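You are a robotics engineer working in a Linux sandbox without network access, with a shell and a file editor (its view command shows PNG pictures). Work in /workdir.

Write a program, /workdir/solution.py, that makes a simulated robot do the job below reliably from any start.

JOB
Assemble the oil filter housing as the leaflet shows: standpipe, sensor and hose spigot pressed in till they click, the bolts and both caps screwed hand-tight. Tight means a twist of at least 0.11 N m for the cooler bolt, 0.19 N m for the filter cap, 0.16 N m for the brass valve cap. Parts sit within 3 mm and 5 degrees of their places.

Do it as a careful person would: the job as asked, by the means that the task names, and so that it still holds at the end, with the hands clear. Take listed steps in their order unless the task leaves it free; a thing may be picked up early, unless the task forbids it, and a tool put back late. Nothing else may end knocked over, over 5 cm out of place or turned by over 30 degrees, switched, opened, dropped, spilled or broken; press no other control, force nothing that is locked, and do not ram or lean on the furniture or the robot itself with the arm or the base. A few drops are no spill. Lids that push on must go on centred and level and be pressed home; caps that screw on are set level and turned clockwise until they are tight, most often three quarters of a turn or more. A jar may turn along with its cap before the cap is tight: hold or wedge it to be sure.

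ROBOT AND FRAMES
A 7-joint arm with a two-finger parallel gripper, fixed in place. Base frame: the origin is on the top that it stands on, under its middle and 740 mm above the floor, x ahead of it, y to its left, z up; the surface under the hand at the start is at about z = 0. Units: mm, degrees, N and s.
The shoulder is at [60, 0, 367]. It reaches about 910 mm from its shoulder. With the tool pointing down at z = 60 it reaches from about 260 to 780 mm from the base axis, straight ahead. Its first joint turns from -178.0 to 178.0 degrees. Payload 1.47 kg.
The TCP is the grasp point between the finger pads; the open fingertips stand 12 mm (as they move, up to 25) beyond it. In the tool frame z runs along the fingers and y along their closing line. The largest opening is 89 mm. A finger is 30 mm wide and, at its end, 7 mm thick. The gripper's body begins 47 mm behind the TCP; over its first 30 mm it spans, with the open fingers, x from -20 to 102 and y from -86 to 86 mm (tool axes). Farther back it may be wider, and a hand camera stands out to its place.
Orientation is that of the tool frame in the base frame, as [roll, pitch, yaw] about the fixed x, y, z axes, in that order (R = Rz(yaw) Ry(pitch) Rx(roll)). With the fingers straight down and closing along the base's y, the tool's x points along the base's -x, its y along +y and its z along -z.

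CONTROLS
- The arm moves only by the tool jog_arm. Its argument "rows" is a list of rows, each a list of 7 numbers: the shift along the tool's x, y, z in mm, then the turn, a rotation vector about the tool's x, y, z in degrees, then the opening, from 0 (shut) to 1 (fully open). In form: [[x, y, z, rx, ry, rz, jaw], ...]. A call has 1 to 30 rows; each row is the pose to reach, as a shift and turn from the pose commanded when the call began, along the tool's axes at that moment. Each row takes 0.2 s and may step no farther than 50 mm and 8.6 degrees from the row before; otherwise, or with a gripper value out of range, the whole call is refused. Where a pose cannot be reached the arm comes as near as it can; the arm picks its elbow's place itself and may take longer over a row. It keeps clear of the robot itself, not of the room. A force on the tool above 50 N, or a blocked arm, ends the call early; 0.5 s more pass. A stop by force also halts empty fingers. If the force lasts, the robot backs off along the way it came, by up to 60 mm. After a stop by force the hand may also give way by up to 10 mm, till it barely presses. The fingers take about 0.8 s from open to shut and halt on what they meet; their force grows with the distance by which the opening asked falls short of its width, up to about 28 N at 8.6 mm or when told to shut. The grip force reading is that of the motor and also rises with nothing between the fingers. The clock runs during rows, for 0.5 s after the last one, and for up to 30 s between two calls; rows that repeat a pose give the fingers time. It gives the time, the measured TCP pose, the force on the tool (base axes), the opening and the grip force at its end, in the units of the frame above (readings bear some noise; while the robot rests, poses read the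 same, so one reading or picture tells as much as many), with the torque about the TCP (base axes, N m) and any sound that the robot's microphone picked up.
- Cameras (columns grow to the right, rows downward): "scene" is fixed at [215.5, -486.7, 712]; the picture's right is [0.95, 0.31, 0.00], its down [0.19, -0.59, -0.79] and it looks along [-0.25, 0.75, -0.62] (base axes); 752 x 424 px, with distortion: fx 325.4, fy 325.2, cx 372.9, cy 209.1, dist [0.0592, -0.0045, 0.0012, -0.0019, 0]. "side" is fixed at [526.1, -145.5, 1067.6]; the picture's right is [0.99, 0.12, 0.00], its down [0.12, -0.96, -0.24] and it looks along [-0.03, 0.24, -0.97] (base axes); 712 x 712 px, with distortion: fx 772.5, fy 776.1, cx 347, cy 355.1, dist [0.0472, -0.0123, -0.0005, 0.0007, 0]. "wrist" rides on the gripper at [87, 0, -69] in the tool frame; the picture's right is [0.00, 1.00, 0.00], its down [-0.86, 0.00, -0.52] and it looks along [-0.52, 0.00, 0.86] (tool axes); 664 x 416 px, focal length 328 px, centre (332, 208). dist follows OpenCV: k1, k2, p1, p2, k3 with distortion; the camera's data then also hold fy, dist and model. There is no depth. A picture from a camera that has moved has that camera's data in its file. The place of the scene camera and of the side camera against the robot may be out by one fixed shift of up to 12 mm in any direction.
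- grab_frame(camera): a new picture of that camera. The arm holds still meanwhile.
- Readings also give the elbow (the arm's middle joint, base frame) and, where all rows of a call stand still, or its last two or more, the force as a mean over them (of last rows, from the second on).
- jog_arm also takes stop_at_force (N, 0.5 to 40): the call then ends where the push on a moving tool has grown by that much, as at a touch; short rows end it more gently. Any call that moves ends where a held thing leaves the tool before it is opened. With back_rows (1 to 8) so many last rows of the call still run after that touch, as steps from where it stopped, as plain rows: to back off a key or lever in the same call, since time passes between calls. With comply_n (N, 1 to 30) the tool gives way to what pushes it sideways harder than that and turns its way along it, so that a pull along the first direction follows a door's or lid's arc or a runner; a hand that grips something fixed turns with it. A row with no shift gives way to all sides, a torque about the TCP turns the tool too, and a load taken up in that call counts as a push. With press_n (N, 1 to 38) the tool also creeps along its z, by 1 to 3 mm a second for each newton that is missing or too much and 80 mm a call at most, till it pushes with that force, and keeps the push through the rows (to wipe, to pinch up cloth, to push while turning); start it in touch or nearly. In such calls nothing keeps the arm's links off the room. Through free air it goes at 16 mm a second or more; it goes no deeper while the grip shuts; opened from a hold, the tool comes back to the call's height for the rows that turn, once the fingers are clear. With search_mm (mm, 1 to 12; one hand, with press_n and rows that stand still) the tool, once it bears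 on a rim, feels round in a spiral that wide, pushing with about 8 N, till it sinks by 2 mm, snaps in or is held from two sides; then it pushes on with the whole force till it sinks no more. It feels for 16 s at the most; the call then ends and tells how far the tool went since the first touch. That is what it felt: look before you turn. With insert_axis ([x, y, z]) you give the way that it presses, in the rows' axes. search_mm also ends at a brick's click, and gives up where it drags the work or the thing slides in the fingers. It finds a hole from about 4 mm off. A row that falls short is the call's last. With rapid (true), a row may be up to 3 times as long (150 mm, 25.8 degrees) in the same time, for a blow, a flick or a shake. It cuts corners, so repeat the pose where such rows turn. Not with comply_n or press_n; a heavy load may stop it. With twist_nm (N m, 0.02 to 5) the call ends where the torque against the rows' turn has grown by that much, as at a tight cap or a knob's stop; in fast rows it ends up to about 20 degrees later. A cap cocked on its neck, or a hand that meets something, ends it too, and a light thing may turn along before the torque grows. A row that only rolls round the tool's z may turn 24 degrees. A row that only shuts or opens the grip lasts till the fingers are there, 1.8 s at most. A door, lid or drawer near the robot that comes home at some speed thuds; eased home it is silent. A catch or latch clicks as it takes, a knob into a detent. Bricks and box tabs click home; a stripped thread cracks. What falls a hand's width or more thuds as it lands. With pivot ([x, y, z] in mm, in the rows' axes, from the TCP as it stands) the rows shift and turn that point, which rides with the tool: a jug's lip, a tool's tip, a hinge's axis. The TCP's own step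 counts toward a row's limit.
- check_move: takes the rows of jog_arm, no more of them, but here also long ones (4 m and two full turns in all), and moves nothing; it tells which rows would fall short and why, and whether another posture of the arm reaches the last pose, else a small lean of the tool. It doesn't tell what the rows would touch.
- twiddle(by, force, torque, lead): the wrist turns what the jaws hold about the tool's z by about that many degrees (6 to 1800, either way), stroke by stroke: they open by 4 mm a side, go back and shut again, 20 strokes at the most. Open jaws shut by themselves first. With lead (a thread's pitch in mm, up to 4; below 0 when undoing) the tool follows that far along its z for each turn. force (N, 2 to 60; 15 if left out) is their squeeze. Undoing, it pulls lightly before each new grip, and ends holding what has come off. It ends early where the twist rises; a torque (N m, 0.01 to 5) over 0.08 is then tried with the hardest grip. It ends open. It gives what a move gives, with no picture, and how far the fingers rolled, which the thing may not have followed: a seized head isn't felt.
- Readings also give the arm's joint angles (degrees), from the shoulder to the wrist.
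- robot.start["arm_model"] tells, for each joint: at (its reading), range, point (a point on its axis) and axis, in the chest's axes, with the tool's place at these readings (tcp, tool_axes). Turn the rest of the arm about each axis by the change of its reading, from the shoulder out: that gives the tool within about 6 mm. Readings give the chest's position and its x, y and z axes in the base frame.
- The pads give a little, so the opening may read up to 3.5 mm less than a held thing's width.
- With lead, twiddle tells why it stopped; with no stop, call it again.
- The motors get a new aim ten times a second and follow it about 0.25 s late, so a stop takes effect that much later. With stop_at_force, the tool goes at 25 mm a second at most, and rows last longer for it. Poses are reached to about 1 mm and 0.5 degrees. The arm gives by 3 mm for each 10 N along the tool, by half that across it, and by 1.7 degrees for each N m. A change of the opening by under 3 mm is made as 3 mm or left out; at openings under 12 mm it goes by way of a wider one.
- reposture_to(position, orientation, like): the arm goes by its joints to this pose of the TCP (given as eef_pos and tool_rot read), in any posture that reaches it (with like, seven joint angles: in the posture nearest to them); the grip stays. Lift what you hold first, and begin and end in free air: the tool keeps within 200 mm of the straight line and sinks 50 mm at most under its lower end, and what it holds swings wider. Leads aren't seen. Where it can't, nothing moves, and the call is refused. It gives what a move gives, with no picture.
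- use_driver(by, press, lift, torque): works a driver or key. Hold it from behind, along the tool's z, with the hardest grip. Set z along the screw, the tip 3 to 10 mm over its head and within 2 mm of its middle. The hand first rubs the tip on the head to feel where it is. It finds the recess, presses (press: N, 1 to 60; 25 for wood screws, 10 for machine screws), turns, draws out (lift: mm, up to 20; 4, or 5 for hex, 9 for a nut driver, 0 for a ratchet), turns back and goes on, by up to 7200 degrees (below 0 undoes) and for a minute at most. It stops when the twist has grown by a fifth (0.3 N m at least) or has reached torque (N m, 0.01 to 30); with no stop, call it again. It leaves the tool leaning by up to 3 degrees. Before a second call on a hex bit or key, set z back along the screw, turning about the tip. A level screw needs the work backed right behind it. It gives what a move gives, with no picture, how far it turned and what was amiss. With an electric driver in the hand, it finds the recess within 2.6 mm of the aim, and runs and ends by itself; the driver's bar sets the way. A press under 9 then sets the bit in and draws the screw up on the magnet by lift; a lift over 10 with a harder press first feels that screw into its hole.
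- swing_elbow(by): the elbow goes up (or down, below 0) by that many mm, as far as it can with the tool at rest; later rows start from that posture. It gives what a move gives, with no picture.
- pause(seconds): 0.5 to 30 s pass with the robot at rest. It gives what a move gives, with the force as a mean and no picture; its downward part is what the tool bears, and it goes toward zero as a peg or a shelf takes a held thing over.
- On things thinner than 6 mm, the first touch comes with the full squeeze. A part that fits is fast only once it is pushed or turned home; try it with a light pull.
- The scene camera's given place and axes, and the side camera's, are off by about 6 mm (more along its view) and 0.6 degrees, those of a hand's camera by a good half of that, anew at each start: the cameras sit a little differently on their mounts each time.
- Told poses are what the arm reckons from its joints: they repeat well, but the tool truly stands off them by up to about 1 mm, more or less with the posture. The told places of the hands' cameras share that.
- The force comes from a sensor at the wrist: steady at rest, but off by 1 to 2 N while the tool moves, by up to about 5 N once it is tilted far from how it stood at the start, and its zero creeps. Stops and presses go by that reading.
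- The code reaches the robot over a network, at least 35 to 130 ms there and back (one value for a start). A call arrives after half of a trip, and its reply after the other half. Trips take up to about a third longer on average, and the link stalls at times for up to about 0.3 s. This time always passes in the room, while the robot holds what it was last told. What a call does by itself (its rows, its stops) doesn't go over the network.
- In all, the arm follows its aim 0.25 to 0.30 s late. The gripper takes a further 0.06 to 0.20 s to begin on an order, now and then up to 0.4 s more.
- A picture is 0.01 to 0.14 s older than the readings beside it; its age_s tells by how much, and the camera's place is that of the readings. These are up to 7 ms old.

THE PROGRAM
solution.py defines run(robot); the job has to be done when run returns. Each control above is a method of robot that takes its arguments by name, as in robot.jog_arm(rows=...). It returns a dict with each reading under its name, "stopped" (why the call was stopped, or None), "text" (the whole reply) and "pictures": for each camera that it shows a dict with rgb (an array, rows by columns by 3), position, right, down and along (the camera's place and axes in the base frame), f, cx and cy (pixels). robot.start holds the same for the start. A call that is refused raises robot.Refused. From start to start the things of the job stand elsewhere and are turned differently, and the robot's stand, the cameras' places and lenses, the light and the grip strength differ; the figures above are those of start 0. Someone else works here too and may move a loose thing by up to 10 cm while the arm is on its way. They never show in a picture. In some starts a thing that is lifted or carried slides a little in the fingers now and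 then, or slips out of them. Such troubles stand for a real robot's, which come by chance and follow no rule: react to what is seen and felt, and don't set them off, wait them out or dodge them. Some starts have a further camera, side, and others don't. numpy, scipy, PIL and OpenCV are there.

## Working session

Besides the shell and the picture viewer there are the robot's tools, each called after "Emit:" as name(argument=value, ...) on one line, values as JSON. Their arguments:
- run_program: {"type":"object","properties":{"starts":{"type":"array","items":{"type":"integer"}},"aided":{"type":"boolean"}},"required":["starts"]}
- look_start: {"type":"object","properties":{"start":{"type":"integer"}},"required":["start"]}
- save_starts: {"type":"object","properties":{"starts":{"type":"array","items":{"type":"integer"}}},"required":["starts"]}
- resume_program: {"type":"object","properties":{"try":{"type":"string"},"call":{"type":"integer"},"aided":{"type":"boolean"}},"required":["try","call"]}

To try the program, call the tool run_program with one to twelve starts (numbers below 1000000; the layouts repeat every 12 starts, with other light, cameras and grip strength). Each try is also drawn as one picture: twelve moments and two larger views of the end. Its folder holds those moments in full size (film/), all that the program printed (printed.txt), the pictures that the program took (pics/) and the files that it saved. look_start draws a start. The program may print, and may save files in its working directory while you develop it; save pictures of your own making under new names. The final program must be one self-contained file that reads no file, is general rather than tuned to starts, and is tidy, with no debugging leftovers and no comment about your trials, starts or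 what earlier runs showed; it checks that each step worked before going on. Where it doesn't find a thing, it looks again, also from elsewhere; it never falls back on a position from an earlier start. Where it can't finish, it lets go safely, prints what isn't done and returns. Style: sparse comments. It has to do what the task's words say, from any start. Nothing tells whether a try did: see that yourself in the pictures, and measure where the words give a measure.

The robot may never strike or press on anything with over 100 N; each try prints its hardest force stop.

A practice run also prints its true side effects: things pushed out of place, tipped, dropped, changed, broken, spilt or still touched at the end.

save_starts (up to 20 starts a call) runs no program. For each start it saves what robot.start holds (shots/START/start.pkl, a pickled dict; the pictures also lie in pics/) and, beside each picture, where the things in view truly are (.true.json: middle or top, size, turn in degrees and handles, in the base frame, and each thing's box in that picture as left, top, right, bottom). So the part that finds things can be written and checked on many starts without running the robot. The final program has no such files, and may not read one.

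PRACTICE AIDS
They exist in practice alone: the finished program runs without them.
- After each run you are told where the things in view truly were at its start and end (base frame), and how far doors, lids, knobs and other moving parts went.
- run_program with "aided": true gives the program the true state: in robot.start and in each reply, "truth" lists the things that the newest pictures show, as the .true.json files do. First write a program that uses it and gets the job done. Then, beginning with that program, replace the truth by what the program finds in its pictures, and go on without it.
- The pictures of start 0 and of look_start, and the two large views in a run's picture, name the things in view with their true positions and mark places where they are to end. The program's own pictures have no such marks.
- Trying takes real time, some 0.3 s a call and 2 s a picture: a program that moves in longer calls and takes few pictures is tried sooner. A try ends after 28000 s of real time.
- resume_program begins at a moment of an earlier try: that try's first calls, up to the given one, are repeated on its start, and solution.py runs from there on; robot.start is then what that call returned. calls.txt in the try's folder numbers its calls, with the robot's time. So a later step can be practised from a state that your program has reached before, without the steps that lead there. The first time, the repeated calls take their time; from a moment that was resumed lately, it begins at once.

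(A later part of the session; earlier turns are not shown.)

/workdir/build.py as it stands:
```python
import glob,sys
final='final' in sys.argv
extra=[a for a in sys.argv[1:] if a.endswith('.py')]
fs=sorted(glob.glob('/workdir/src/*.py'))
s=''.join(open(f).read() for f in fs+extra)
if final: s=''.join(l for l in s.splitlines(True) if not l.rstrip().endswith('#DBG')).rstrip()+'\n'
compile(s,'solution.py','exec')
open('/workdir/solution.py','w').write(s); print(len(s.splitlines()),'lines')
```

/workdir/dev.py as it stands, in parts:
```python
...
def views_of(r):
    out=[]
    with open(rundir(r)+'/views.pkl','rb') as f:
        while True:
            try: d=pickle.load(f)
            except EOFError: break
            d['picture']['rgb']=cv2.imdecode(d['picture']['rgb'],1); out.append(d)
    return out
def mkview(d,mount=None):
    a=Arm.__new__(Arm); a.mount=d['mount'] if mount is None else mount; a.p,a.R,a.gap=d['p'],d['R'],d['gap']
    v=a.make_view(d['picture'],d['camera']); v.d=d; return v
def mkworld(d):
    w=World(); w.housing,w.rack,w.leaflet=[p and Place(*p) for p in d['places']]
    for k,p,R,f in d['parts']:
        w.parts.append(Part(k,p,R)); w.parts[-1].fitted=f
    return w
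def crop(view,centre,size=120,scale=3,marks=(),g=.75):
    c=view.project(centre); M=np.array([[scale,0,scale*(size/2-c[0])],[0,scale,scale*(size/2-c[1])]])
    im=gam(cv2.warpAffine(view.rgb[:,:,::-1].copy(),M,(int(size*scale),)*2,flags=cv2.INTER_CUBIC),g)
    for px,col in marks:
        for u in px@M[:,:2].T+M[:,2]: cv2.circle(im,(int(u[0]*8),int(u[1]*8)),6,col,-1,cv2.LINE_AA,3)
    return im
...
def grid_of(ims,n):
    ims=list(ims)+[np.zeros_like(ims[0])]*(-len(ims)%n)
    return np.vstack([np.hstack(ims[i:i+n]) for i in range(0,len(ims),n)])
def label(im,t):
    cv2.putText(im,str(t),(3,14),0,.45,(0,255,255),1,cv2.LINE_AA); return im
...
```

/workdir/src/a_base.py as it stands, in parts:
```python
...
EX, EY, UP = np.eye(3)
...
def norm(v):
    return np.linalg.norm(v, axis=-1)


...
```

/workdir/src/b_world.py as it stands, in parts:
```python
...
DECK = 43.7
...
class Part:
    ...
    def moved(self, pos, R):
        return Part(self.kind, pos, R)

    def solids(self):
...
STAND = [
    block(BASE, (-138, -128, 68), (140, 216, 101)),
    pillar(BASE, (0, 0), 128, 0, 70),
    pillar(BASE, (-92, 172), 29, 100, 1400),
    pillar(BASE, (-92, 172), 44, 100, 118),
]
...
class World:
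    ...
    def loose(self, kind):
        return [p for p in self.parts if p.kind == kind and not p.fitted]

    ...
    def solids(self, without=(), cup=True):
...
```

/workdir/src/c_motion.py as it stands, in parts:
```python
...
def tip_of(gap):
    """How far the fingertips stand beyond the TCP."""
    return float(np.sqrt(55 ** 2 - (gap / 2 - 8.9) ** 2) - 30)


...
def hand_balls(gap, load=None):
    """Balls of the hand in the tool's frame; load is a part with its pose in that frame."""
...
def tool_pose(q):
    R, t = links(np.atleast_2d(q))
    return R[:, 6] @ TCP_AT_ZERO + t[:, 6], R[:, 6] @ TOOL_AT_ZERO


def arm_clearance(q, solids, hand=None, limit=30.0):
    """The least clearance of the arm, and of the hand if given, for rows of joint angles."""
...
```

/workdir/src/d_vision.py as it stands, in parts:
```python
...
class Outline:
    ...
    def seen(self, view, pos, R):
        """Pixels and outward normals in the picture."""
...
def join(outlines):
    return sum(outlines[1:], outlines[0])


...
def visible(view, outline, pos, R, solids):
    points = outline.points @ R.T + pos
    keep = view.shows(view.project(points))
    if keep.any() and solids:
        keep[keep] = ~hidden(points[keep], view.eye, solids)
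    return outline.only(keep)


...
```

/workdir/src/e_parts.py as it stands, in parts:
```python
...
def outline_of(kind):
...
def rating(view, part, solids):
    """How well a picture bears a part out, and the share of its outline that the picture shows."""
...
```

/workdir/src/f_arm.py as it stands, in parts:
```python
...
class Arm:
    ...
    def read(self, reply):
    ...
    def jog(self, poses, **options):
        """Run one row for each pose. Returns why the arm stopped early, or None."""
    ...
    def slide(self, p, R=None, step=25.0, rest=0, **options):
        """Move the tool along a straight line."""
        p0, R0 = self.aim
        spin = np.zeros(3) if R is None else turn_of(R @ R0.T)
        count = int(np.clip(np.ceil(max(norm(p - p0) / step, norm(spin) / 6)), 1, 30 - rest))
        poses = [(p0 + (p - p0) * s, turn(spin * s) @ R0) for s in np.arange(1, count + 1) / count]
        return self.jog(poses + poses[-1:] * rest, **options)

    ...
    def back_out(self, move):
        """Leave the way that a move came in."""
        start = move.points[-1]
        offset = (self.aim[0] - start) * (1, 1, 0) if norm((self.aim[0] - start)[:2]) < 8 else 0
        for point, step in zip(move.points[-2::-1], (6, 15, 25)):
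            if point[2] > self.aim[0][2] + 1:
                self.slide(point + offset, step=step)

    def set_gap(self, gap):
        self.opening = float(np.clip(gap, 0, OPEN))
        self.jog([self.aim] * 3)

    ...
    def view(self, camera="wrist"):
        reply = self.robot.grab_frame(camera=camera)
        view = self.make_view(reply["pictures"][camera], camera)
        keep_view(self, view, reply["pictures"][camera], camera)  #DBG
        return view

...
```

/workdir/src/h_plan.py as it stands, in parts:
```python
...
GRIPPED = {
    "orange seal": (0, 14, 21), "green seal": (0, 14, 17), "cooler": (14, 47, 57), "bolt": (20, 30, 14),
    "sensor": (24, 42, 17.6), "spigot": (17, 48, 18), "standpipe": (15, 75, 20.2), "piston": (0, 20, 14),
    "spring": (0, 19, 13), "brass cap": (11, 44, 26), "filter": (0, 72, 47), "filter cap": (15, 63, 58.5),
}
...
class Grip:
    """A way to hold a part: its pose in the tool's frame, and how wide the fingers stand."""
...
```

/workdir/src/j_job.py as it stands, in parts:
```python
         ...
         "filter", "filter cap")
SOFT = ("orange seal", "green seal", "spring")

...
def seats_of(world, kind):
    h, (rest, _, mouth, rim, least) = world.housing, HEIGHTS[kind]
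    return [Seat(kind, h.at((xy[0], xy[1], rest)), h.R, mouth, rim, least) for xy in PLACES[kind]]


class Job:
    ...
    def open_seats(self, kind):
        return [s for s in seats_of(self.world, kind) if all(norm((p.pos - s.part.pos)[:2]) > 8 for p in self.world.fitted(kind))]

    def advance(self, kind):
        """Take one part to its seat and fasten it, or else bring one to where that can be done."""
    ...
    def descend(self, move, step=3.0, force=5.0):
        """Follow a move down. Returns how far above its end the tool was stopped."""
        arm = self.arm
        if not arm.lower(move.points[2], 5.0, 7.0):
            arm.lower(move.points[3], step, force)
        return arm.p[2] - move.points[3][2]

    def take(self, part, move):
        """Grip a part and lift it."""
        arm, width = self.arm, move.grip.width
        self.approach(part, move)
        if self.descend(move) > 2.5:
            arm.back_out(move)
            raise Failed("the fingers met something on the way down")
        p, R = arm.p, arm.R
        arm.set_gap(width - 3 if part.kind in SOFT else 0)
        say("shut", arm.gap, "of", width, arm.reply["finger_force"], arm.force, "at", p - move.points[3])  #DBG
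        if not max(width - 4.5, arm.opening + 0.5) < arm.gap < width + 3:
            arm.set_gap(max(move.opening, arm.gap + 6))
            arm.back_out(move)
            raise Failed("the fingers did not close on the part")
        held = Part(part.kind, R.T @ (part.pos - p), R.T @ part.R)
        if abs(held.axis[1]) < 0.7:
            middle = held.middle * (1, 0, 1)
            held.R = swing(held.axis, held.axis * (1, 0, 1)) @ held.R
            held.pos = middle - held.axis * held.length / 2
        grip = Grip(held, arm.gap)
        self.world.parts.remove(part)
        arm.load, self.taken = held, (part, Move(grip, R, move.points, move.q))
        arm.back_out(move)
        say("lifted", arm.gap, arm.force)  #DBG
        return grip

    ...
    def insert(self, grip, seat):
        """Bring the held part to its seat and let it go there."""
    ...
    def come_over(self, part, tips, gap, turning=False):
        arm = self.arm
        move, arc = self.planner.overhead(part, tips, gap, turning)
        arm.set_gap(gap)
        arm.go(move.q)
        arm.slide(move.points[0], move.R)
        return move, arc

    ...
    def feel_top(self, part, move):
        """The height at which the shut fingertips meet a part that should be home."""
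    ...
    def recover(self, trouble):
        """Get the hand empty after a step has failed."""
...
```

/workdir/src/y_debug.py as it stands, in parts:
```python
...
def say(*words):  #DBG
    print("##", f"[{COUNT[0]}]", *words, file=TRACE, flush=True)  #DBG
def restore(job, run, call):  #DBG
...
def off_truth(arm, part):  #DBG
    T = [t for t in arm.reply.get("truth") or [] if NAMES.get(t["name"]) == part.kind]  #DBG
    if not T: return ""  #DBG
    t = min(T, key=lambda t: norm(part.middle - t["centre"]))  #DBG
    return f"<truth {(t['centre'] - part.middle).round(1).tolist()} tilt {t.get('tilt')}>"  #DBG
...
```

```bash
cd /workdir
t() { awk -v a=$2 -v b=$3 '$1>=a && $1<=b && $1!="##"' runs/$1*/trace.txt | cut -c1-${4:-250}; }; t 025_start42 371 374; t 025_start42 385 387;  t 025_start42 495 502 330; t 025_start42 56 61 330; t 025_start41 488 497 200;  t 025_start41 783 796 260
```

```text
371 551.0 jog_arm (array([-0.12, -0.11, -0.06, -0.02, -0.02, -0.07,  0.82]), 4) {} p [ 193.1 -173.   121.8] F [-0.3 -0.1  0.3] M [0.01, -0.06, -0.01] gap 73.0 0.0  mean force: [-0.17, -0.13, 0.28]
372 554.5 jog_arm (array([-25.18,  37.4 ,  72.09,   0.  ,   0.  ,   0.  ,   0.82]), 19) {'stop_at_force': 7.0} p [ 177.  -151.5   68.8] F [ 0.8 -0.1  2.2] M [0.07, -0.05, -0.04] gap 73.3 0.5 stopped in row 15: the force on the tool changed by as much
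373 555.5 jog_arm (array([  5.09,  -7.65, -13.92,   0.  ,   0.  ,   0.  ,   0.82]), 2) {} p [ 181.7 -158.8   83.4] F [ 0.  -0.1  0.5] M [0.02, -0.03, -0.01] gap 73.0 0.0  
374 556.6 jog_arm (array([ 12.64, -18.68, -36.03,   0.  ,   0.  ,   0.  ,   0.82]), 2) {} p [ 193.4 -173.3  121.5] F [-0.3 -0.1  0.2] M [0.02, -0.06, 0.0] gap 73.0 0.0  
385 571.8 jog_arm (array([-0.1 , -0.15, -0.06, -0.05, -0.04,  0.04,  0.82]), 4) {} p [ 199.  -168.9  121.7] F [-0.2 -0.2  0.2] M [0.04, -0.04, -0.02] gap 73.0 0.1  mean force: [-0.17, -0.21, 0.24]
386 575.4 jog_arm (array([-24.18,  37.14,  72.65,   0.  ,   0.  ,   0.  ,   0.82]), 19) {'stop_at_force': 7.0} p [ 181.9 -148.6   68.8] F [ 0.2 -0.5  2.3] M [0.05, -0.02, -0.01] gap 73.3 0.3 stopped in row 15: the force on the tool changed by as much
387 576.4 jog_arm (array([  4.27,  -7.76, -14.33,   0.  ,   0.  ,   0.  ,   0.82]), 2) {} p [ 187.2 -154.6   82.9] F [ 0.1 -0.2  0.3] M [0.03, -0.01, -0.02] gap 73.0 0.0  
495 735.9 jog_arm (array([ 1.87,  0.11, -0.4 ,  0.  , -0.  , -0.  ,  0.34]), 4) {} p [356.2 -60.6 135.7] F [-0.2  0.2  0.3] M [-0.04, -0.05, -0.01] gap 30.4 0.1  mean force: [-0.29, 0.16, 0.2]
496 738.4 jog_arm (array([ 7.69,  0.  , 36.19,  0.  ,  0.  ,  0.  ,  0.34]), 9) {'stop_at_force': 7.0} p [356.5 -60.9  98.9] F [-0.1 -0.1  0.3] M [0.01, -0.03, -0.01] gap 30.4 0.0  
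497 739.8 jog_arm (array([1.66, 0.  , 7.83, 0.  , 0.  , 0.  , 0.34]), 4) {'stop_at_force': 5.0} p [356.7 -60.7  90.8] F [-0.2  0.1  0.4] M [-0.03, -0.04, -0.01] gap 30.4 0.0  
498 741.4 jog_arm (array([0., 0., 0., 0., 0., 0., 0.]), 3) {} p [356.2 -61.   90.8] F [-0.5  0.   0.4] M [-0.03, -0.04, -0.01] gap 12.8 27.9  mean force: [-0.59, -0.18, 0.47]
499 742.5 jog_arm (array([-1.66, -0.  , -7.83,  0.  ,  0.  ,  0.  ,  0.  ]), 2) {} p [355.5 -60.8  93.2] F [  4.5  -1.5 -17.6] M [-0.14, -0.23, -0.01] gap 12.8 28.1  
500 743.4 jog_arm (array([ -3.85,  -0.  , -18.1 ,   0.  ,   0.  ,   0.  ,   0.  ]), 2) {} p [355.8 -60.  116.6] F [-0.1  0.2  0.4] M [-0.03, -0.04, -0.01] gap 0.0 20.2 stopped in row 2: the held thing left the tool; the commanded pose is now the measured one 
501 745.0 jog_arm (array([0.  , 0.  , 0.  , 0.  , 0.  , 0.  , 0.23]), 3) {} p [356.  -60.  116.7] F [-0.2  0.2  0.3] M [-0.04, -0.06, -0.01] gap 19.8 0.1  mean force: [-0.13, 0.14, 0.26]
502 747.5 repostu dev 2 {} p [ 338.3 -106.5  187.6] F [-0.2  0.2  0.2] M [-0.04, -0.04, -0.02] gap 19.8 0.1  
56 104.7 jog_arm (array([0. , 0. , 0. , 0. , 0. , 0. , 0.2]), 3) {} p [ 469.5 -260.8   54.7] F [0.  0.  0.8] M [-0.01, -0.02, -0.01] gap 18.9 2.6  mean force: [-0.06, 0.05, 0.61]
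57 105.7 jog_arm (array([ 0. , -0. , -8. ,  0. ,  0. ,  0. ,  0.2]), 2) {} p [ 469.3 -260.9   62.7] F [-0.1  0.3 -0.1] M [-0.04, -0.01, 0.0] gap 18.9 2.9  
58 106.8 jog_arm (array([  0. ,  -0. , -25. ,   0. ,   0. ,   0. ,   0.2]), 2) {} p [ 469.8 -261.    88.7] F [-0.1  0.2  0. ] M [-0.04, -0.02, -0.01] gap 18.9 2.4  
59 107.8 jog_arm (array([  0. ,  -0. , -25. ,   0. ,   0. ,   0. ,   0.2]), 1) {} p [ 469.4 -260.9  112.8] F [ 0.1  0.1 -0.2] M [-0.03, 0.01, -0.01] gap 18.9 2.2  
60 110.3 repostu dev 2 {} p [381.  -76.7 116.5] F [ 0.  -0.1  0.1] M [0.0, -0.02, 0.0] gap 17.9 0.1 the held thing left the tool; the commanded pose is now the measured one 
61 112.0 jog_arm (array([0.  , 0.  , 0.  , 0.  , 0.  , 0.  , 0.43]), 3) {} p [381.  -76.9 116.4] F [0.  0.1 0.1] M [-0.04, -0.02, -0.01] gap 38.1 0.1  mean force: [-0.07, 0.11, 0.09]
488 picture 52 wrist
489 1174.2 jog_arm (array([0.  , 0.  , 0.  , 0.  , 0.  , 0.  , 0.68]), 3) {} p [356.5  50.1 131.6] F [-0.9 -0.6 -0.2] M [0.08, -0.14, -0.02] gap 60.0 0.0  mean force: [-0.87, -0.55, -0.12]
490 1176.5 repostu dev 4 {} p [356.5  55.3 125.4] F [-0.8 -0.6  0.1] M [0.09, -0.13, -0.02] gap 60.0 0.0  
491 1178.9 repostu dev 9 {} p [354.2  64.  118. ] F [-0.9 -0.7  0. ] M [0.08, -0.15, -0.01] gap 60.0 0.1  
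492 1181.3 repostu dev 22 {} p [350.6  74.6 110.3] F [-0.8 -0.7 -0.2] M [0.09, -0.14, -0.01] gap 60.0 0.0  
493 1182.5 repostu dev 22 {} p [350.8  74.6 110.4] F [-0.8 -0.8 -0.3] M [0.12, -0.13, -0.02] gap 60.0 0.0  
494 1183.8 repostu dev 22 {} p [350.8  74.6 110.4] F [-0.8 -0.5 -0.1] M [0.07, -0.13, -0.02] gap 60.0 0.1  
495 1185.1 repostu dev 22 {} p [350.8  74.6 110.4] F [-0.9 -0.6  0. ] M [0.09, -0.15, -0.02] gap 60.0 0.1  
496 1186.5 jog_arm (array([0.  , 0.  , 0.  , 0.  , 0.  , 0.  , 0.68]), 3) {} p [350.8  74.6 110.4] F [-0.7 -0.6 -0.1] M [0.09, -0.12, -0.01] gap 60.0 0.1  mean force: [-0.83, -0.65, -0.08]
497 1187.5 repostu dev 7 {} p [350.8  74.6 110.4] F [-0.8 -0.7  0. ] M [0.09, -0.13, -0.01] gap 60.0 0.0  
783 1793.2 jog_arm (array([-0.02,  0.  , 15.7 ,  0.  ,  0.  ,  0.  ,  0.11]), 12) {'stop_at_force': 3.0} p [269.  219.3 101.9] F [-0.9 -0.9 -0.4] M [0.13, -0.17, -0.01] gap 12.7 14.9 stopped in row 5: the force on the tool changed by as much as was asked; the 
784 1794.1 jog_arm (array([ 0.01, -0.01, -3.98,  0.  ,  0.  ,  0.  ,  0.11]), 1) {} p [268.8 219.1 106.2] F [-1.  -1.1 -1.1] M [0.17, -0.16, -0.01] gap 12.7 15.4  
785 1794.9 jog_arm (array([  0.03,  -0.03, -14.65,   0.  ,   0.  ,   0.  ,   0.11]), 1) {} p [269.  219.8 120.7] F [-1.1 -1.  -0.8] M [0.15, -0.18, -0.02] gap 12.7 15.4  
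786 1795.8 jog_arm (array([  0.03,  -0.03, -14.65,   0.  ,   0.  ,   0.  ,   0.11]), 1) {} p [268.4 219.5 135. ] F [-1.  -0.9 -0.9] M [0.13, -0.17, -0.01] gap 12.7 15.3  
787 1802.8 repostu dev 1 {} p [457.8  53.5 110.1] F [-1.1 -1.  -0.8] M [0.14, -0.19, -0.02] gap 10.1 0.0 the held thing left the tool; the commanded pose is now the measured one 
788 1804.5 jog_arm (array([0.  , 0.  , 0.  , 0.  , 0.  , 0.  , 0.34]), 3) {} p [457.7  53.6 109.9] F [-1.1 -1.  -0.8] M [0.15, -0.19, -0.02] gap 30.0 0.0  mean force: [-1.11, -1.01, -0.77]
789 1806.8 repostu dev 2 {} p [492.4  20.5 180.7] F [-1.1 -1.  -1.1] M [0.19, -0.14, -0.11] gap 30.0 0.0  
790 picture 75 wrist
791 1809.3 repostu dev 0 {} p [479.2 138.1 122.4] F [-1.1 -0.8 -0.7] M [0.14, -0.15, -0.09] gap 30.0 0.0  
792 picture 76 wrist
793 1811.2 repostu dev 1 {} p [453.5 180.  129.7] F [-1.2 -1.  -0.5] M [0.13, -0.18, 0.0] gap 30.0 0.1  
794 picture 77 wrist
795 1813.8 jog_arm (array([0.  , 0.  , 0.  , 0.  , 0.  , 0.  , 0.66]), 3) {} p [453.5 180.  129.8] F [-1.1 -1.1 -0.7] M [0.14, -0.18, 0.0] gap 58.7 0.1  mean force: [-0.9, -1.1, -0.76]
796 1816.0 repostu dev 1 {} p [444.4 174.2 117.6] F [-1.1 -1.1 -0.7] M [0.14, -0.17, -0.01] gap 58.7 0.1  
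```

```bash
cd /workdir && grep '^##' runs/025_start42/trace.txt | cut -c1-160 | grep "in hand\|TROUBLE.*slip" | tail -n +7; grep -B2 -A1 "left the tool" runs/025_start42/trace.txt | cut -c1-250 | tail -22; cat show.py
```

```text
## [483] in hand [-0.9 -0.  -0.9 -0. ] [0.8  0.41] [0.95 0.42] <truth [-0.0, -0.1, -0.5] tilt 3>
## [500] TROUBLE bolt the bolt slipped out of the fingers
## [538] in hand [-1.2  0.2 -0.5  2.2] [0.79 0.41] [0.95 0.39] <truth [-0.7, -0.8, -0.0] tilt 0>
## [571] in hand [ 0.1  0.1 -0.1 -0.2] [0.78 0.36] [0.79 0.36] <truth [-0.9, -1.2, -0.1] tilt 5>
## [610] in hand [-1.2 -0.3 -0.4  0.8] [0.81 0.41] [0.95 0.42] <truth [-0.9, -0.6, -0.5] tilt 2>
## [648] in hand [-0.4  0.3 -0.7  2.5] [0.77 0.41] [0.93 0.38] <truth [0.2, -0.3, -0.7] tilt 3>
## [689] in hand [-0.6  0.3 -0.4  1.3] [0.89 0.38] [0.99 0.36] <truth [-0.5, -0.1, 0.1] tilt 1>
## [721] TROUBLE bolt the bolt slipped out of the fingers
## [748] in hand [-1.   0.   0.1  2.8] [0.9  0.41] [0.99 0.38] <truth [-0.0, -0.3, 0.1] tilt 1>
## [782] in hand [-0.3  0.2 -0.7  1.3] [0.88 0.38] [0.94 0.33] <truth [0.2, 0.1, -0.7] tilt 1>
## [817] in hand [-0.3  0.4  0.1  3.6] [0.84 0.41] [0.98 0.4 ] <truth [0.6, -0.4, -0.1] tilt 3>
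## [853] in hand [-0.8  0.2  0.2  3.2] [0.92 0.38] [0.99 0.35] <truth [0.1, 0.1, -0.2] tilt 1>
## [890] in hand [-0.6  0.3 -0.3  2.8] [0.88 0.38] [0.98 0.36] <truth [-0.1, -0.3, -0.7] tilt 1>
## [927] in hand [-0.4 -0.  -0.5  2.8] [0.86 0.38] [0.96 0.36] <truth [-0.6, -1.0, -0.1] tilt 2>
## [990] in hand [-0.6  0.1 -0.6  1.9] [0.72 0.38] [0.78 0.36] <truth [0.0, 0.6, -0.3] tilt 11>
## [1030] in hand [-0.1  0.1 -0.5 -3.6] [0.74 0.38] [0.77 0.39] <truth [-1.0, -1.0, -0.5] tilt 1>
170 263.2 jog_arm (array([0.  , 0.  , 0.  , 0.  , 0.  , 0.  , 0.19]), 3) {} p [ 511.9 -294.8   53.1] F [0.1 0.2 0. ] M [-0.03, 0.0, 0.0] gap 18.2 3.4 stopped in row 3: the held thing left the tool; the commanded pose is now the measured one mean forc
## [170] shut 18.2 of 20.0 3.4 [0.1 0.2 0. ] at [-0.12  0.66  0.15]
--
## [498] shut 12.8 of 14 27.9 [-0.5  0.   0.4] at [ 0.59  0.3  -0.12]
499 742.5 jog_arm (array([-1.66, -0.  , -7.83,  0.  ,  0.  ,  0.  ,  0.  ]), 2) {} p [355.5 -60.8  93.2] F [  4.5  -1.5 -17.6] M [-0.14, -0.23, -0.01] gap 12.8 28.1  
500 743.4 jog_arm (array([ -3.85,  -0.  , -18.1 ,   0.  ,   0.  ,   0.  ,   0.  ]), 2) {} p [355.8 -60.  116.6] F [-0.1  0.2  0.4] M [-0.03, -0.04, -0.01] gap 0.0 20.2 stopped in row 2: the held thing left the tool; the commanded pose is now the meas
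## [500] TROUBLE bolt the bolt slipped out of the fingers
--
697 1125.5 repostu dev 0 {} p [ 335.5 -115.3  127.2] F [-0.3  0.   0.7] M [-0.03, -0.12, -0.02] gap 12.8 27.5  
698 1127.2 repostu dev 2 {} p [ 439.3 -100.9  196.1] F [-0.1  0.4  0.5] M [-0.04, -0.03, 0.0] gap 12.8 28.2  
699 1129.0 repostu dev 4 {} p [520.9 -15.5 271.6] F [-0.2  0.9  0.4] M [-0.09, -0.03, -0.02] gap 0.0 22.6 the held thing left the tool; the commanded pose is now the measured one heard: thud
700 1130.6 jog_arm (array([0.  , 0.  , 0.  , 0.  , 0.  , 0.  , 0.23]), 3) {} p [520.9 -16.  271.6] F [-0.1  0.7  0.5] M [-0.08, -0.02, -0.03] gap 19.8 0.0  mean force: [-0.21, 0.63, 0.43]
--
720 1160.3 repostu dev 0 {} p [601.9 -39.2 274.7] F [-0.4  0.8  0.3] M [-0.11, -0.07, -0.03] gap 14.4 28.0  
   DEVIATED 721 from [ -4.2   9.3  -0.6 118.3   3.6  40.4 -13.6] like [-47.18  17.95  23.97 127.14  15.56  54.82 -55.67] got [ -4.2   9.3  -0.6 118.3   3.7  40.4 -13.6]
721 1161.1 repostu dev 43 {} p [602.1 -39.  274.7] F [-0.1  0.6  0.3] M [-0.08, -0.02, -0.03] gap 0.0 22.9 the held thing left the tool; the commanded pose is now the measured one heard: thud
## [721] TROUBLE bolt the bolt slipped out of the fingers
--
## [931] TROUBLE bolt the part did not go into its seat
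932 1589.6 repostu dev 1 {} p [329.  -87.7 208.3] F [-0.1 -0.2 -0.5] M [0.05, -0.03, -0.01] gap 12.8 28.1  
933 1591.8 repostu dev 1 {} p [ 291.6 -168.7  122.9] F [-0.3  0.  -0.3] M [0.03, -0.05, -0.04] gap 0.0 23.2 the held thing left the tool; the commanded pose is now the measured one 
934 1593.4 jog_arm (array([0.  , 0.  , 0.  , 0.  , 0.  , 0.  , 0.23]), 3) {} p [ 291.6 -168.6  122.9] F [-0.2  0.1 -0.2] M [0.0, -0.03, -0.03] gap 19.8 0.0  mean force: [-0.23, 0.14, -0.21]
exec(open('/workdir/dev.py').read())
D=views_of(sys.argv[1]); want=[int(a) for a in sys.argv[2:]]
ims=[]
for d in D:
    if want and d['call'] not in want: continue
    v=mkview(d); im=gam(v.rgb[:,:,::-1].copy(),.7)
    if d['load']:
        k,p,R=d['load']; pos=d['p']+d['R']@p; R=d['R']@R
        px,_=outline_of(k)(v,pos,R).seen(v,pos,R)
        for u in px: cv2.circle(im,(int(u[0]),int(u[1])),0,(0,255,0),-1)
    ims.append(label(im,d['call']))
cv2.imwrite('/tmp/s.png',grid_of(ims,2))
```

```bash
cd /workdir && grep "DEVIATED" runs/025_start4*/trace.txt | cut -c1-230 | head -12; cat > x_e2.py <<'EOF'

def pinch_push(job, part, squeeze):
    arm = job.arm; width = GRIPPED[part.kind][2]; home = 38
    for attempt in range(2):
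        move, _ = job.come_over(part, DECK + 6.5, width + 8)
        job.descend(move)
        arm.set_gap(width - squeeze); log = [f"gap {arm.gap} f {arm.reply['finger_force']}"]
        for _ in range(16):
            tips = arm.p[2] - tip_of(arm.gap)
            if arm.force[2] > 26 or tips < DECK + 1.2: break
            arm.slide(arm.aim[0] + arm.force * (0.1, 0.1, 0) - UP * 1.5, rest=2)
            log.append(f"{arm.p[2] - tip_of(arm.gap):.1f}:{arm.force[2]:.0f}/{norm(arm.force[:2]):.0f}" + "!" * bool(arm.reply["stopped"]))
        arm.aim = (arm.p, arm.aim[1])
        arm.set_gap(width + 8); arm.back_out(move)
        top = job.feel_top(part, move)
        arm.view(); arm.jog([arm.aim])
        say("PINCH", part.kind, squeeze, " ".join(log), "top", round(top, 1), off_truth(arm, part.moved(np.array([*part.pos[:2], 38]), part.R)))
        if top < 53: break

def run(robot):
    job = Job(robot)
    restore(job, "025_start42", 80)
    arm = job.arm; squeezes = [9, 7, 7, 9]
    def fasten(part):
        pinch_push(job, part, squeezes.pop(0)); part.pos[2], part.fitted = 38, True
    job.fasten = fasten
    fasten(job.insert(Grip(arm.load, arm.gap), job.open_seats("orange seal")[0]))
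    for kind in ("orange seal", "green seal", "green seal", "green seal", "orange seal"):
        if job.open_seats(kind):
            try: job.advance(kind)
            except Failed as e: say("TROUBLE", e); job.recover(e)
EOF
python3 - <<'EOF'
p='/workdir/src/j_job.py'; s=open(p).read()
s=s.replace("arm.set_gap(width - 3 if part.kind in SOFT else 0)","arm.set_gap(width - SOFT.get(part.kind, width))")
s=s.replace('''SOFT = ("orange seal", "green seal", "spring")''','''
# How far under their width the fingers are told to close on soft parts.
SOFT = {"orange seal": 6, "green seal": 5, "spring": 3}''')
s=s.replace("if not max(width - 4.5, arm.opening + 0.5) < arm.gap < width + 3:","if not max(width - 5, arm.opening + 0.5) < arm.gap < width + 3:")
open(p,'w').write(s)
EOF
python3 build.py x_e2.py
```

```text
runs/025_start41/trace.txt:   DEVIATED 11 from [  4.3   5.1  24.5 141.9  23.3  40.7  16. ] like [ 22.2   -1.56  12.9  147.55  18.21  34.44  80.  ] got [  9.3  -1.5  25.7 147.4  18.6  34.7  79.5]
runs/025_start41/trace.txt:   DEVIATED 481 from [ 32.1  -3.7 -10.4 158.6  10.3  35.3 128.3] like [ 54.46  -3.69  -3.38 161.88 -40.53  36.28  80.  ] got [ 43.9  -3.8   7.4 162.  -39.7  36.   79.1]
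runs/025_start41/trace.txt:   DEVIATED 491 from [ 26.6  -4.8 -16.9 163.4  -5.5  21.   58.2] like [ 13.    -2.89  -0.66 163.47  -2.76  19.29 -18.22] got [ 21.8  -2.9  -9.8 163.5  -4.6  19.3 -16.9]
runs/025_start41/trace.txt:   DEVIATED 492 from [ 21.8  -2.9  -9.8 163.5  -4.6  19.3 -16.9] like [  3.1   -0.94  11.46 163.55  -0.34  17.34 -94.83] got [ 25.2  -0.9 -11.  163.5  -1.9  17.5 -93.6]
runs/025_start41/trace.txt:   DEVIATED 493 from [ 25.2  -0.9 -11.  163.5  -1.9  17.5 -93.6] like [  3.1   -0.94  11.46 163.55  -0.34  17.34 -94.83] got [ 25.2  -0.9 -10.9 163.5  -1.9  17.5 -93.5]
runs/025_start41/trace.txt:   DEVIATED 494 from [ 25.2  -0.9 -10.9 163.5  -1.9  17.5 -93.5] like [  3.1   -0.94  11.46 163.55  -0.34  17.34 -94.83] got [ 25.2  -0.9 -10.9 163.5  -1.9  17.5 -93.5]
runs/025_start41/trace.txt:   DEVIATED 495 from [ 25.2  -0.9 -10.9 163.5  -1.9  17.5 -93.5] like [  3.1   -0.94  11.46 163.55  -0.34  17.34 -94.83] got [ 25.2  -0.9 -10.9 163.5  -1.9  17.5 -93.5]
runs/025_start41/trace.txt:   DEVIATED 969 from [155.7 -34.3  26.7 136.1 -36.6  70.1  99.9] like [161.03 -59.55  39.9  128.53 -52.81  73.23  87.97] got [136.3 -35.3  65.7 102.9 121.5 -80.3 -83. ]
runs/025_start41/trace.txt:   DEVIATED 977 from [ 74.8 -13.4   0.8 118.   19.4  18.2  22.4] like [ 76.31  -2.04  -2.52 125.35   1.64  30.85  35.81] got [ 66.9  -2.1   6.9 125.6   2.1  30.5  35.3]
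runs/025_start42/trace.txt:   DEVIATED 10 from [-16.1   4.2 -22.  143.7  37.5  49.9 -55.7] like [-22.69  -2.67  -8.08 149.99  28.6   41.78  12.15] got [-12.   -2.9 -18.8 150.1  27.7  41.4  12.9]
runs/025_start42/trace.txt:   DEVIATED 365 from [  3.4  -7.5 -21.4 149.5 -23.7  69.1 112.2] like [ -8.58  -0.5   -9.89 148.75  16.57  41.75  81.9 ] got [  5.6  -0.5 -24.1 148.8  16.4  41.7  82.2]
runs/025_start42/trace.txt:   DEVIATED 396 from [-28.1  -5.3 -33.7 155.3 -78.4  21.6  30.8] like [ -11.52   -0.38  -48.33  156.55 -123.48    0.49   93.97] got [ -26.3   -0.2  -33.5  156.3 -125.2    0.1   96. ]
2527 lines
```

Emit:
resume_program(try="025_start42", call=80, aided=true)

```text
start 42: the program ran to its end; ended at 506 s after 262 calls; force stops 0; side effects: none; picture: runs/026_start42/film.png
truly, at the start (base frame, mm): large orange seal middle [470.0, -262.0, 33.0], turned -45.0 degrees; small green seal middle [546.0, -338.0, 33.0], turned -45.0 degrees; small green seal middle [584.0, -376.0, 33.0], turned -45.0 degrees; large orange seal middle [508.0, -300.0, 33.0], turned -45.0 degrees; new oil cooler middle [167.0, -145.0, 24.0], turned -152.0 degrees; oil filter middle [247.0, 110.0, 36.0], turned 81.0 degrees; valve piston middle [543.0, -188.0, 35.0], turned -45.0 degrees; valve spring middle [658.0, -303.0, 31.0], turned -45.0 degrees; cooler bolt middle [537.0, -41.0, 9.0], turned 169.0 degrees; cooler bolt middle [345.0, -266.0, 9.0], turned 8.0 degrees; cooler bolt middle [603.0, -65.0, 9.0], turned -45.0 degrees; cooler bolt middle [571.0, -498.0, 9.0], turned 166.0 degrees; white standpipe middle [402.0, -248.0, 13.0], turned -76.0 degrees; filter cap middle [225.0, 330.0, 31.0], turned 97.0 degrees; brass valve cap middle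 [656.0, -228.0, 48.0], turned -45.0 degrees; oil pressure sensor middle [441.0, 53.0, 11.0], turned -59.0 degrees
truly, at the end (base frame, mm): large orange seal middle [381.0, -76.0, 45.0], turned 60.0 degrees; small green seal middle [409.0, -48.0, 45.0], turned 68.0 degrees; small green seal middle [426.0, -122.0, 45.0], turned -12.0 degrees; large orange seal middle [455.0, -93.0, 47.0], turned 140.0 degrees; new oil cooler middle [167.0, -145.0, 24.0], turned -152.0 degrees; oil filter middle [247.0, 110.0, 36.0], turned 81.0 degrees; valve piston middle [543.0, -188.0, 35.0], turned -45.0 degrees; valve spring middle [658.0, -303.0, 31.0], turned -45.0 degrees; cooler bolt middle [537.0, -41.0, 9.0], turned 169.0 degrees; cooler bolt middle [345.0, -266.0, 9.0], turned 8.0 degrees; cooler bolt middle [603.0, -65.0, 9.0], turned -45.0 degrees; cooler bolt middle [571.0, -498.0, 9.0], turned 166.0 degrees; white standpipe middle [402.0, -248.0, 13.0], turned -76.0 degrees; filter cap middle [225.0, 330.0, 31.0], turned 97.0 degrees; brass valve cap middle [656.0, -228.0, 48.0], turned -45.0 degrees; oil pressure sensor middle [441.0, 53.0, 11.0], turned -59.0 degrees
```

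```bash
cd /workdir; grep '^##' runs/026*/trace.txt | cut -c1-330
```

```text
## [85] in hand [-0.7  0.   1.1  1. ] [0.93 0.3 ] [0.95 0.3 ] <truth [0.5, 0.3, 0.3] tilt 0>
## [87] inserted orange seal short 0.8 foot [-31.95 -20.05  41.8 ] [-0.6  0.5  2.2]
## [110] top 0.1
## [115] PINCH orange seal 9 gap 14.7 f 11.9 49.9:2/1 48.5:6/2 47.5:7/2 46.3:7/2 45.1:9/2 44.7:10/2 top 52.1 <truth [0.4, 0.2, 0.0] tilt 0>
## [121] inspected orange seal 0.74 [0.07 0.18 0.  ] rise 90 <truth [-0.1, -0.5, -0.0] tilt 0>
## [121] PLAN orange seal -1.1 lean 0 to [32. 20. 41.] 
## [126] confirm orange seal 0.9 [-0.38  0.14  0.  ] 0.0
## [130] shut 16.3 of 21 6.8 [0.1 0.3 0.3] at [-0.46  0.21 -0.18]
## [133] lifted 16.3 [0.1 0.1 0.2]
## [138] in hand [-0.1  0.1  1.3  2.7] [0.6  0.23] [0.86 0.23] <truth [-0.6, -0.5, -0.0] tilt 0>
## [140] inserted orange seal short 2.1 foot [31.69 20.02 43.3 ] [0.1 0.4 0.3]
## [163] top 2.9
## [168] PINCH orange seal 7 gap 16.0 f 8.4 50.4:5/2 49.7:6/2 48.6:6/1 47.6:9/2 46.4:8/1 44.5:8/1 top 54.9 <truth [0.8, -0.1, 2.0] tilt 2>
## [187] top 2.8
## [192] PINCH orange seal 7 gap 16.0 f 7.2 50.5:5/2 49.3:6/1 47.9:6/1 46.6:6/1 44.9:6/1 44.3:8/1 top 54.8 <truth [0.8, -0.1, 2.0] tilt 1>
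## [194] inspected green seal 0.91 [0.01 0.04 0.  ] rise 90 <truth [-0.4, -0.5, -0.0] tilt 0>
## [196] inspected green seal 0.91 [-0.28 -0.42  0.  ] rise 90 <truth [-0.4, -0.1, -0.0] tilt 0>
## [196] PLAN green seal -1.6 lean 0 to [ 32. -20.  41.] 
## [200] confirm green seal 0.91 [0.3  0.36 0.  ] 0.0
## [204] shut 14.7 of 17 9.3 [-0.8  0.8  2.7] at [-0.22  0.47 -0.4 ]
## [207] lifted 14.7 [0.1 0.1 0.2]
## [212] in hand [ 0.1 -0.   0.6 -0.2] [0.81 0.22] [0.89 0.22] <truth [-0.3, -0.3, -1.3] tilt 0>
## [214] inserted green seal short 2.6 foot [ 32.07 -20.48  43.9 ] [-0.4  0.4  0.7]
## [238] top 2.0
## [243] PINCH green seal 7 gap 13.4 f 14.3 49.5:3/1 48.6:5/1 48.1:6/0 48.1:9/2 46.6:10/2 46.2:10/2 44.8:11/2 top 54.0 <truth [-0.0, 0.3, 1.0] tilt 5>
## [263] top 0.3
## [268] PINCH green seal 7 gap 13.4 f 14.4 50.0:3/1 49.8:8/3 49.6:9/3 49.0:10/2 47.6:10/2 46.7:10/2 44.5:11/2 top 52.3 <truth [-0.0, -0.7, 0.0] tilt 0>
## [268] PLAN green seal -1.6 lean 0 to [-32.  20.  41.] 
## [272] confirm green seal 0.92 [ 0.4  -0.21  0.  ] 0.0
## [276] shut 14.7 of 17 9.0 [0.1 0.3 0.4] at [0.03 0.22 0.2 ]
## [279] lifted 14.7 [-0.1  0.3  0.1]
## [284] in hand [-1.3 -0.1  0.5  0.9] [0.47 0.22] [0.74 0.22] <truth [-0.4, -0.5, -0.1] tilt 0>
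## [286] inserted green seal short 1.7 foot [-31.98  20.29  42.7 ] [-0.1  0.1  0.2]
## [311] top 2.1
## [316] PINCH green seal 9 gap 13.1 f 16.7 50.4:6/2 49.7:6/2 48.4:8/3 48.3:11/3 47.8:12/3 46.1:12/3 45.1:12/2 44.4:15/2 top 54.1 <truth [0.2, -0.2, 2.0] tilt 0>
## [337] top 1.1
## [342] PINCH green seal 9 gap 13.1 f 18.1 50.0:3/1 50.0:9/3 49.6:10/3 49.2:12/2 48.3:13/3 47.1:13/2 45.9:13/2 44.3:15/2 top 53.1 <truth [0.2, -0.2, 0.0] tilt 3>
```

```bash
cd /workdir && head -3 runs/026*/calls.txt; tail -2 runs/026*/calls.txt; tail -2 runs/026*/trace.txt | cut -c1-100; sed -n '/^153 /,/^160 /p' runs/026*/trace.txt | cut -c1-220
```

```text
1 1.8 s reposture_to
2 3.3 s reposture_to
3 3.4 s grab_frame
341 504.7 s grab_frame
342 505.5 s jog_arm
342 505.5 jog_arm (array([0., 0., 0., 0., 0., 0., 0.]), 1) {} p [406.4 -47.  134.8] F [-0.2  0.2 -0.
## [342] PINCH green seal 9 gap 13.1 f 18.1 50.0:3/1 50.0:9/3 49.6:10/3 49.2:12/2 48.3:13/3 47.1:13/
153 243.8 jog_arm (array([-0.13, -0.12,  1.5 ,  0.  ,  0.  ,  0.  ,  0.16]), 3) {} p [455.  -93.1  73.6] F [-0.9  0.6  6.2] M [-0.04, 0.01, 0.0] gap 16.0 8.1  mean force: [-0.89, 0.85, 6.25]
154 245.1 jog_arm (array([-0.06, -0.09,  1.5 ,  0.  ,  0.  ,  0.  ,  0.16]), 3) {} p [455.1 -92.8  72.6] F [-1.8  0.8  8.6] M [-0.01, 0.03, 0.0] gap 16.0 7.8  mean force: [-1.69, 0.91, 8.23]
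155 246.3 jog_arm (array([-0.14, -0.14,  1.5 ,  0.  ,  0.  ,  0.  ,  0.16]), 3) {} p [455.  -93.2  71.4] F [-0.9  0.8  7.5] M [-0.04, 0.04, 0.0] gap 16.0 8.2  mean force: [-1.0, 0.75, 7.68]
156 247.5 jog_arm (array([-0.06, -0.11,  1.5 ,  0.  ,  0.  ,  0.  ,  0.16]), 3) {} p [455.2 -93.1  69.5] F [-0.9  0.7  7.6] M [-0.04, 0.01, 0.0] gap 16.0 8.4  mean force: [-0.75, 0.69, 7.59]
157 249.6 jog_arm (array([0.  , 0.  , 0.  , 0.  , 0.  , 0.  , 0.33]), 3) {} p [455.3 -93.2  69.5] F [0.  0.3 0.2] M [-0.05, -0.01, -0.01] gap 28.8 0.0  mean force: [0.04, 0.39, 0.24]
158 250.8 jog_arm (array([ -0.  ,   0.  , -15.41,   0.  ,   0.  ,   0.  ,   0.33]), 3) {} p [453.5 -92.9  81.1] F [-0.2  0.2 -0.1] M [-0.03, -0.05, -0.01] gap 28.8 0.0  
159 251.9 jog_arm (array([ -0.  ,   0.  , -20.  ,   0.  ,   0.  ,   0.  ,   0.33]), 2) {} p [453.1 -92.5 100.7] F [-0.1  0.2 -0.3] M [-0.03, -0.01, -0.02] gap 28.8 0.1  
160 252.9 jog_arm (array([ -0.  ,   0.  , -30.  ,   0.  ,   0.  ,   0.  ,   0.33]), 2) {} p [453.4 -92.6 131. ] F [ 0.   0.3 -0.1] M [-0.05, -0.02, 0.0] gap 28.8 0.1  
```

```bash
cd /workdir && cat > x_e2.py <<'EOF'

def pinch_push(job, part, squeeze):
    arm = job.arm; width = GRIPPED[part.kind][2]; home = 38
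    move, _ = job.come_over(part, DECK + 6.5, width + 8)
    job.descend(move)
    arm.set_gap(width - squeeze); log = [f"gap {arm.gap} f {arm.reply['finger_force']}"]
    for _ in range(16):
        tips = arm.p[2] - tip_of(arm.gap)
        if arm.force[2] > 26 or tips < DECK + 1.5: break
        arm.slide(arm.aim[0] + arm.force * (0.1, 0.1, 0) - UP * 1.5, rest=2)
        log.append(f"{arm.p[2] - tip_of(arm.gap):.1f}:{arm.force[2]:.0f}/{norm(arm.force[:2]):.0f}" + "!" * bool(arm.reply["stopped"]))
    log.append(f"gap {arm.gap} f {arm.reply['finger_force']}")
    arm.aim = (arm.p, arm.aim[1])
    arm.set_gap(width + 8); arm.back_out(move)
    top = job.feel_top(part, move)
    say("PINCH", part.kind, squeeze, " ".join(log), "top", round(top, 1))

def top_press(job, part, gap):
    arm = job.arm
    move, _ = job.come_over(part, 52, gap)
    job.descend(move, 1.0, 3.0); log = []
    for _ in range(12):
        tips = arm.p[2] - tip_of(arm.gap)
        log.append(f"{tips - 52:.1f}:{arm.force[2]:.0f}/{norm(arm.force[:2]):.0f}" + "!" * bool(arm.reply["stopped"]))
        if arm.force[2] > 26 or tips < 49.2: break
        arm.slide(arm.aim[0] + arm.force * (0.1, 0.1, 0) - UP * 1.3, rest=2)
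    say("TOP", part.kind, gap, arm.gap, " ".join(log))
    arm.back_out(move)

def run(robot):
    job = Job(robot)
    restore(job, "026_start42", 342)
    arm = job.arm
    o = [s.part for s in seats_of(job.world, "orange seal")]; g = [s.part for s in seats_of(job.world, "green seal")]
    for gap in (0, 4, 8, 11):
        top_press(job, o[0], gap)
    for gap in (0, 4, 8):
        top_press(job, g[0], gap)
    for part in (o[1], g[1], o[0], g[0], o[1]):
        pinch_push(job, part, 30)
EOF
python3 build.py x_e2.py
```

```text
2536 lines
```

Emit:
resume_program(try="026_start42", call=342, aided=true)

```text
start 42: the program ran to its end; ended at 868 s after 253 calls; force stops 10, the hardest at 107 N; side effects: none; picture: runs/027_start42/film.png
truly, at the start (base frame, mm): large orange seal middle [470.0, -262.0, 33.0], turned -45.0 degrees; small green seal middle [546.0, -338.0, 33.0], turned -45.0 degrees; small green seal middle [584.0, -376.0, 33.0], turned -45.0 degrees; large orange seal middle [508.0, -300.0, 33.0], turned -45.0 degrees; new oil cooler middle [167.0, -145.0, 24.0], turned -152.0 degrees; oil filter middle [247.0, 110.0, 36.0], turned 81.0 degrees; valve piston middle [543.0, -188.0, 35.0], turned -45.0 degrees; valve spring middle [658.0, -303.0, 31.0], turned -45.0 degrees; cooler bolt middle [537.0, -41.0, 9.0], turned 169.0 degrees; cooler bolt middle [345.0, -266.0, 9.0], turned 8.0 degrees; cooler bolt middle [603.0, -65.0, 9.0], turned -45.0 degrees; cooler bolt middle [571.0, -498.0, 9.0], turned 166.0 degrees; white standpipe middle [402.0, -248.0, 13.0], turned -76.0 degrees; filter cap middle [225.0, 330.0, 31.0], turned 97.0 degrees; brass valve cap middle [656.0, -228.0, 48.0], turned -45.0 degrees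; oil pressure sensor middle [441.0, 53.0, 11.0], turned -59.0 degrees
truly, at the end (base frame, mm): large orange seal middle [380.0, -77.0, 45.0], turned 60.0 degrees; small green seal middle [409.0, -48.0, 45.0], turned 70.0 degrees; small green seal middle [426.0, -122.0, 45.0], turned -12.0 degrees; large orange seal middle [454.0, -93.0, 45.0], turned 140.0 degrees; new oil cooler middle [167.0, -145.0, 24.0], turned -152.0 degrees; oil filter middle [247.0, 110.0, 36.0], turned 81.0 degrees; valve piston middle [543.0, -188.0, 35.0], turned -45.0 degrees; valve spring middle [658.0, -303.0, 31.0], turned -45.0 degrees; cooler bolt middle [537.0, -41.0, 9.0], turned 169.0 degrees; cooler bolt middle [345.0, -266.0, 9.0], turned 8.0 degrees; cooler bolt middle [603.0, -65.0, 9.0], turned -45.0 degrees; cooler bolt middle [571.0, -498.0, 9.0], turned 166.0 degrees; white standpipe middle [402.0, -248.0, 13.0], turned -76.0 degrees; filter cap middle [225.0, 330.0, 31.0], turned 97.0 degrees; brass valve cap middle [656.0, -228.0, 48.0], turned -45.0 degrees; oil pressure sensor middle [441.0, 53.0, 11.0], turned -59.0 degrees
```

```bash
cd /workdir; grep '^##' runs/027*/trace.txt | cut -c1-330
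```

```text
## [353] TOP orange seal 0 0.0 0.0:1/0 0.0:3/1 -0.1:6/2 -1.0:7/2 -1.8:8/1 -2.6:8/1 -3.1:11/2
## [367] TOP orange seal 4 0.0 0.5:0/0! 0.3:3/1 -0.2:7/2 -0.9:7/1 -1.3:8/1 -2.4:8/1 -3.3:10/2
## [381] TOP orange seal 8 8.0 0.2:1/1 0.2:3/1 0.0:8/3 -0.7:8/3 -1.5:7/1 -2.5:10/2 -2.9:12/3
## [395] TOP orange seal 11 11.2 0.3:0/0 0.2:3/1 0.0:8/3 -0.7:8/3 -1.5:9/2 -2.6:10/2 -3.0:10/2
## [409] TOP green seal 0 0.0 0.4:0/0 0.2:3/1 0.1:8/3 -0.6:10/3 -0.9:9/2 -1.7:11/2 -2.9:14/4
## [424] TOP green seal 4 0.0 0.3:0/0 0.1:4/1 -0.5:6/1 -0.8:8/3 -1.2:9/1 -2.1:8/1 -2.7:12/2 -3.1:28/7
## [444] TOP green seal 8 8.0 0.5:0/0 0.3:6/2 0.3:8/3 -0.4:9/3 -1.0:11/4 -1.4:12/3 -0.7:4/1! -0.4:9/3 -0.9:11/4 -1.6:12/4 -2.4:18/5 -1.0:4/1!
## [470] top 0.2
## [473] PINCH orange seal 30 gap 12.8 f 28.3 50.1:6/2 50.1:8/3 50.1:11/4 49.6:14/5 48.8:14/4 48.3:18/5 48.0:17/3 47.1:21/4 46.2:20/4 44.5:21/3 gap 12.8 f 28.0 top 52.2
## [502] top 0.2
## [505] PINCH green seal 30 gap 0.0 f 23.0 52.2:3/1 52.2:9/3 52.1:11/4 52.0:16/5 51.8:18/5 50.3:21/6 49.6:18/4 50.8:4/1! 51.3:12/4 51.0:15/4 50.3:17/4 49.7:18/5 49.5:19/4 48.4:20/4 50.3:8/2! 51.0:13/4 gap 0.0 f 22.1 top 52.2
## [534] top 0.1
## [537] PINCH orange seal 30 gap 0.0 f 22.4 51.6:7/2 50.2:9/2 49.6:9/2 50.1:8/2! 48.8:8/1 49.0:10/2 48.6:12/2 49.9:6/1! 49.3:9/2 49.0:8/1 49.8:9/3! 49.5:8/2 48.8:11/3 47.7:20/6 49.0:7/1! 49.1:9/2 gap 0.0 f 21.8 top 52.1
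## [560] top 0.3
## [563] PINCH green seal 30 gap 0.0 f 22.3 51.9:8/3 51.3:10/4 50.5:11/4 49.4:12/3 48.9:22/6 48.6:11/2 48.3:16/3 47.9:21/5 47.5:26/6 47.4:28/6 gap 0.0 f 21.9 top 52.3
## [592] top 0.3
## [595] PINCH orange seal 30 gap 0.0 f 22.4 51.6:5/1 51.6:10/3 51.6:14/4 51.3:17/4 50.3:17/4 49.1:18/5 48.6:19/4 48.0:21/5 49.2:14/4! 50.3:16/5 49.9:17/5 49.2:20/5 48.2:18/5 47.9:20/4 47.6:23/6 49.6:9/2! gap 0.0 f 21.8 top 52.3
```

```bash
cd /workdir
grep '^##' runs/025_start41/trace.txt | grep "filter cap" | cut -c1-160; cat > t_tmp.py <<'EOF'
exec(open('/workdir/dev.py').read())
D=[d for d in views_of('25') if 893<=d['call']<=915] if 0 else [d for d in views_of('/workdir/runs/025_start41') if 893<=d['call']<=912]
w=mkworld(D[0]); part=w.loose('filter cap')[0]; ims=[]
for d in D:
    v=mkview(d); sol=[s for s in w.solids([part])]
    o=visible(v,outline_of('filter cap')(v,part.pos,part.R),part.pos,part.R,sol); px,_=o.seen(v,part.pos,part.R)
    ims.append(label(crop(v,part.middle,200,2,[(px,(0,255,0))]),f"{d['call']} {np.round(rating(v,part,sol),2)}"))
cv2.imwrite('/tmp/s.png',grid_of(ims,3))
q=np.array([[161.03,-59.55,39.9,128.53,-52.81,73.23,87.97],[155.7,-34.3,26.7,136.1,-36.6,70.1,99.9]])
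print(arm_clearance(q,STAND,hand_balls(60.),100), arm_clearance(q,[],None,100), tool_pose(q)[0])
EOF
python3 t_tmp.py
```

```text
## [19] found filter cap 0.84 4 [224.36 377.8   30.65] <truth [-1.4, 0.2, 0.3] tilt 94>
## [901] inspected filter cap 0.59 [-0.63  0.1   0.  ] rise -4 <truth [-0.7, 0.1, 0.3] tilt 94>
## [908] examined filter cap 0.74 0.62 [224.39 379.72  30.65]
## [919] examined filter cap 0.72 0.61 [223.67 378.13  30.65]
## [982] examined filter cap 0.61 0.52 [234.38 370.01  30.65]
## [998] found filter cap 0.61 2 [223.67 378.13  30.65] <truth [-0.7, -0.1, 0.4] tilt 94>
## [998] PLAN filter cap 1.2 lean 55 to [-145.    0.   73.] 
## [1004] confirm filter cap 0.69 [ 0.84  0.73 -0.  ] 0.6
## [1021] inserted filter cap short 0.5 foot [-145.28    0.11   73.49] [-1.5 -1.  -3.7]
## [1044] FITTED filter cap <truth [-0.5, 0.3, 0.0] tilt 0> t 2385.7
[100. 100.] [100. 100.] [[-222.24  -36.04  700.65]
 [-288.29  113.07  461.53]]
```

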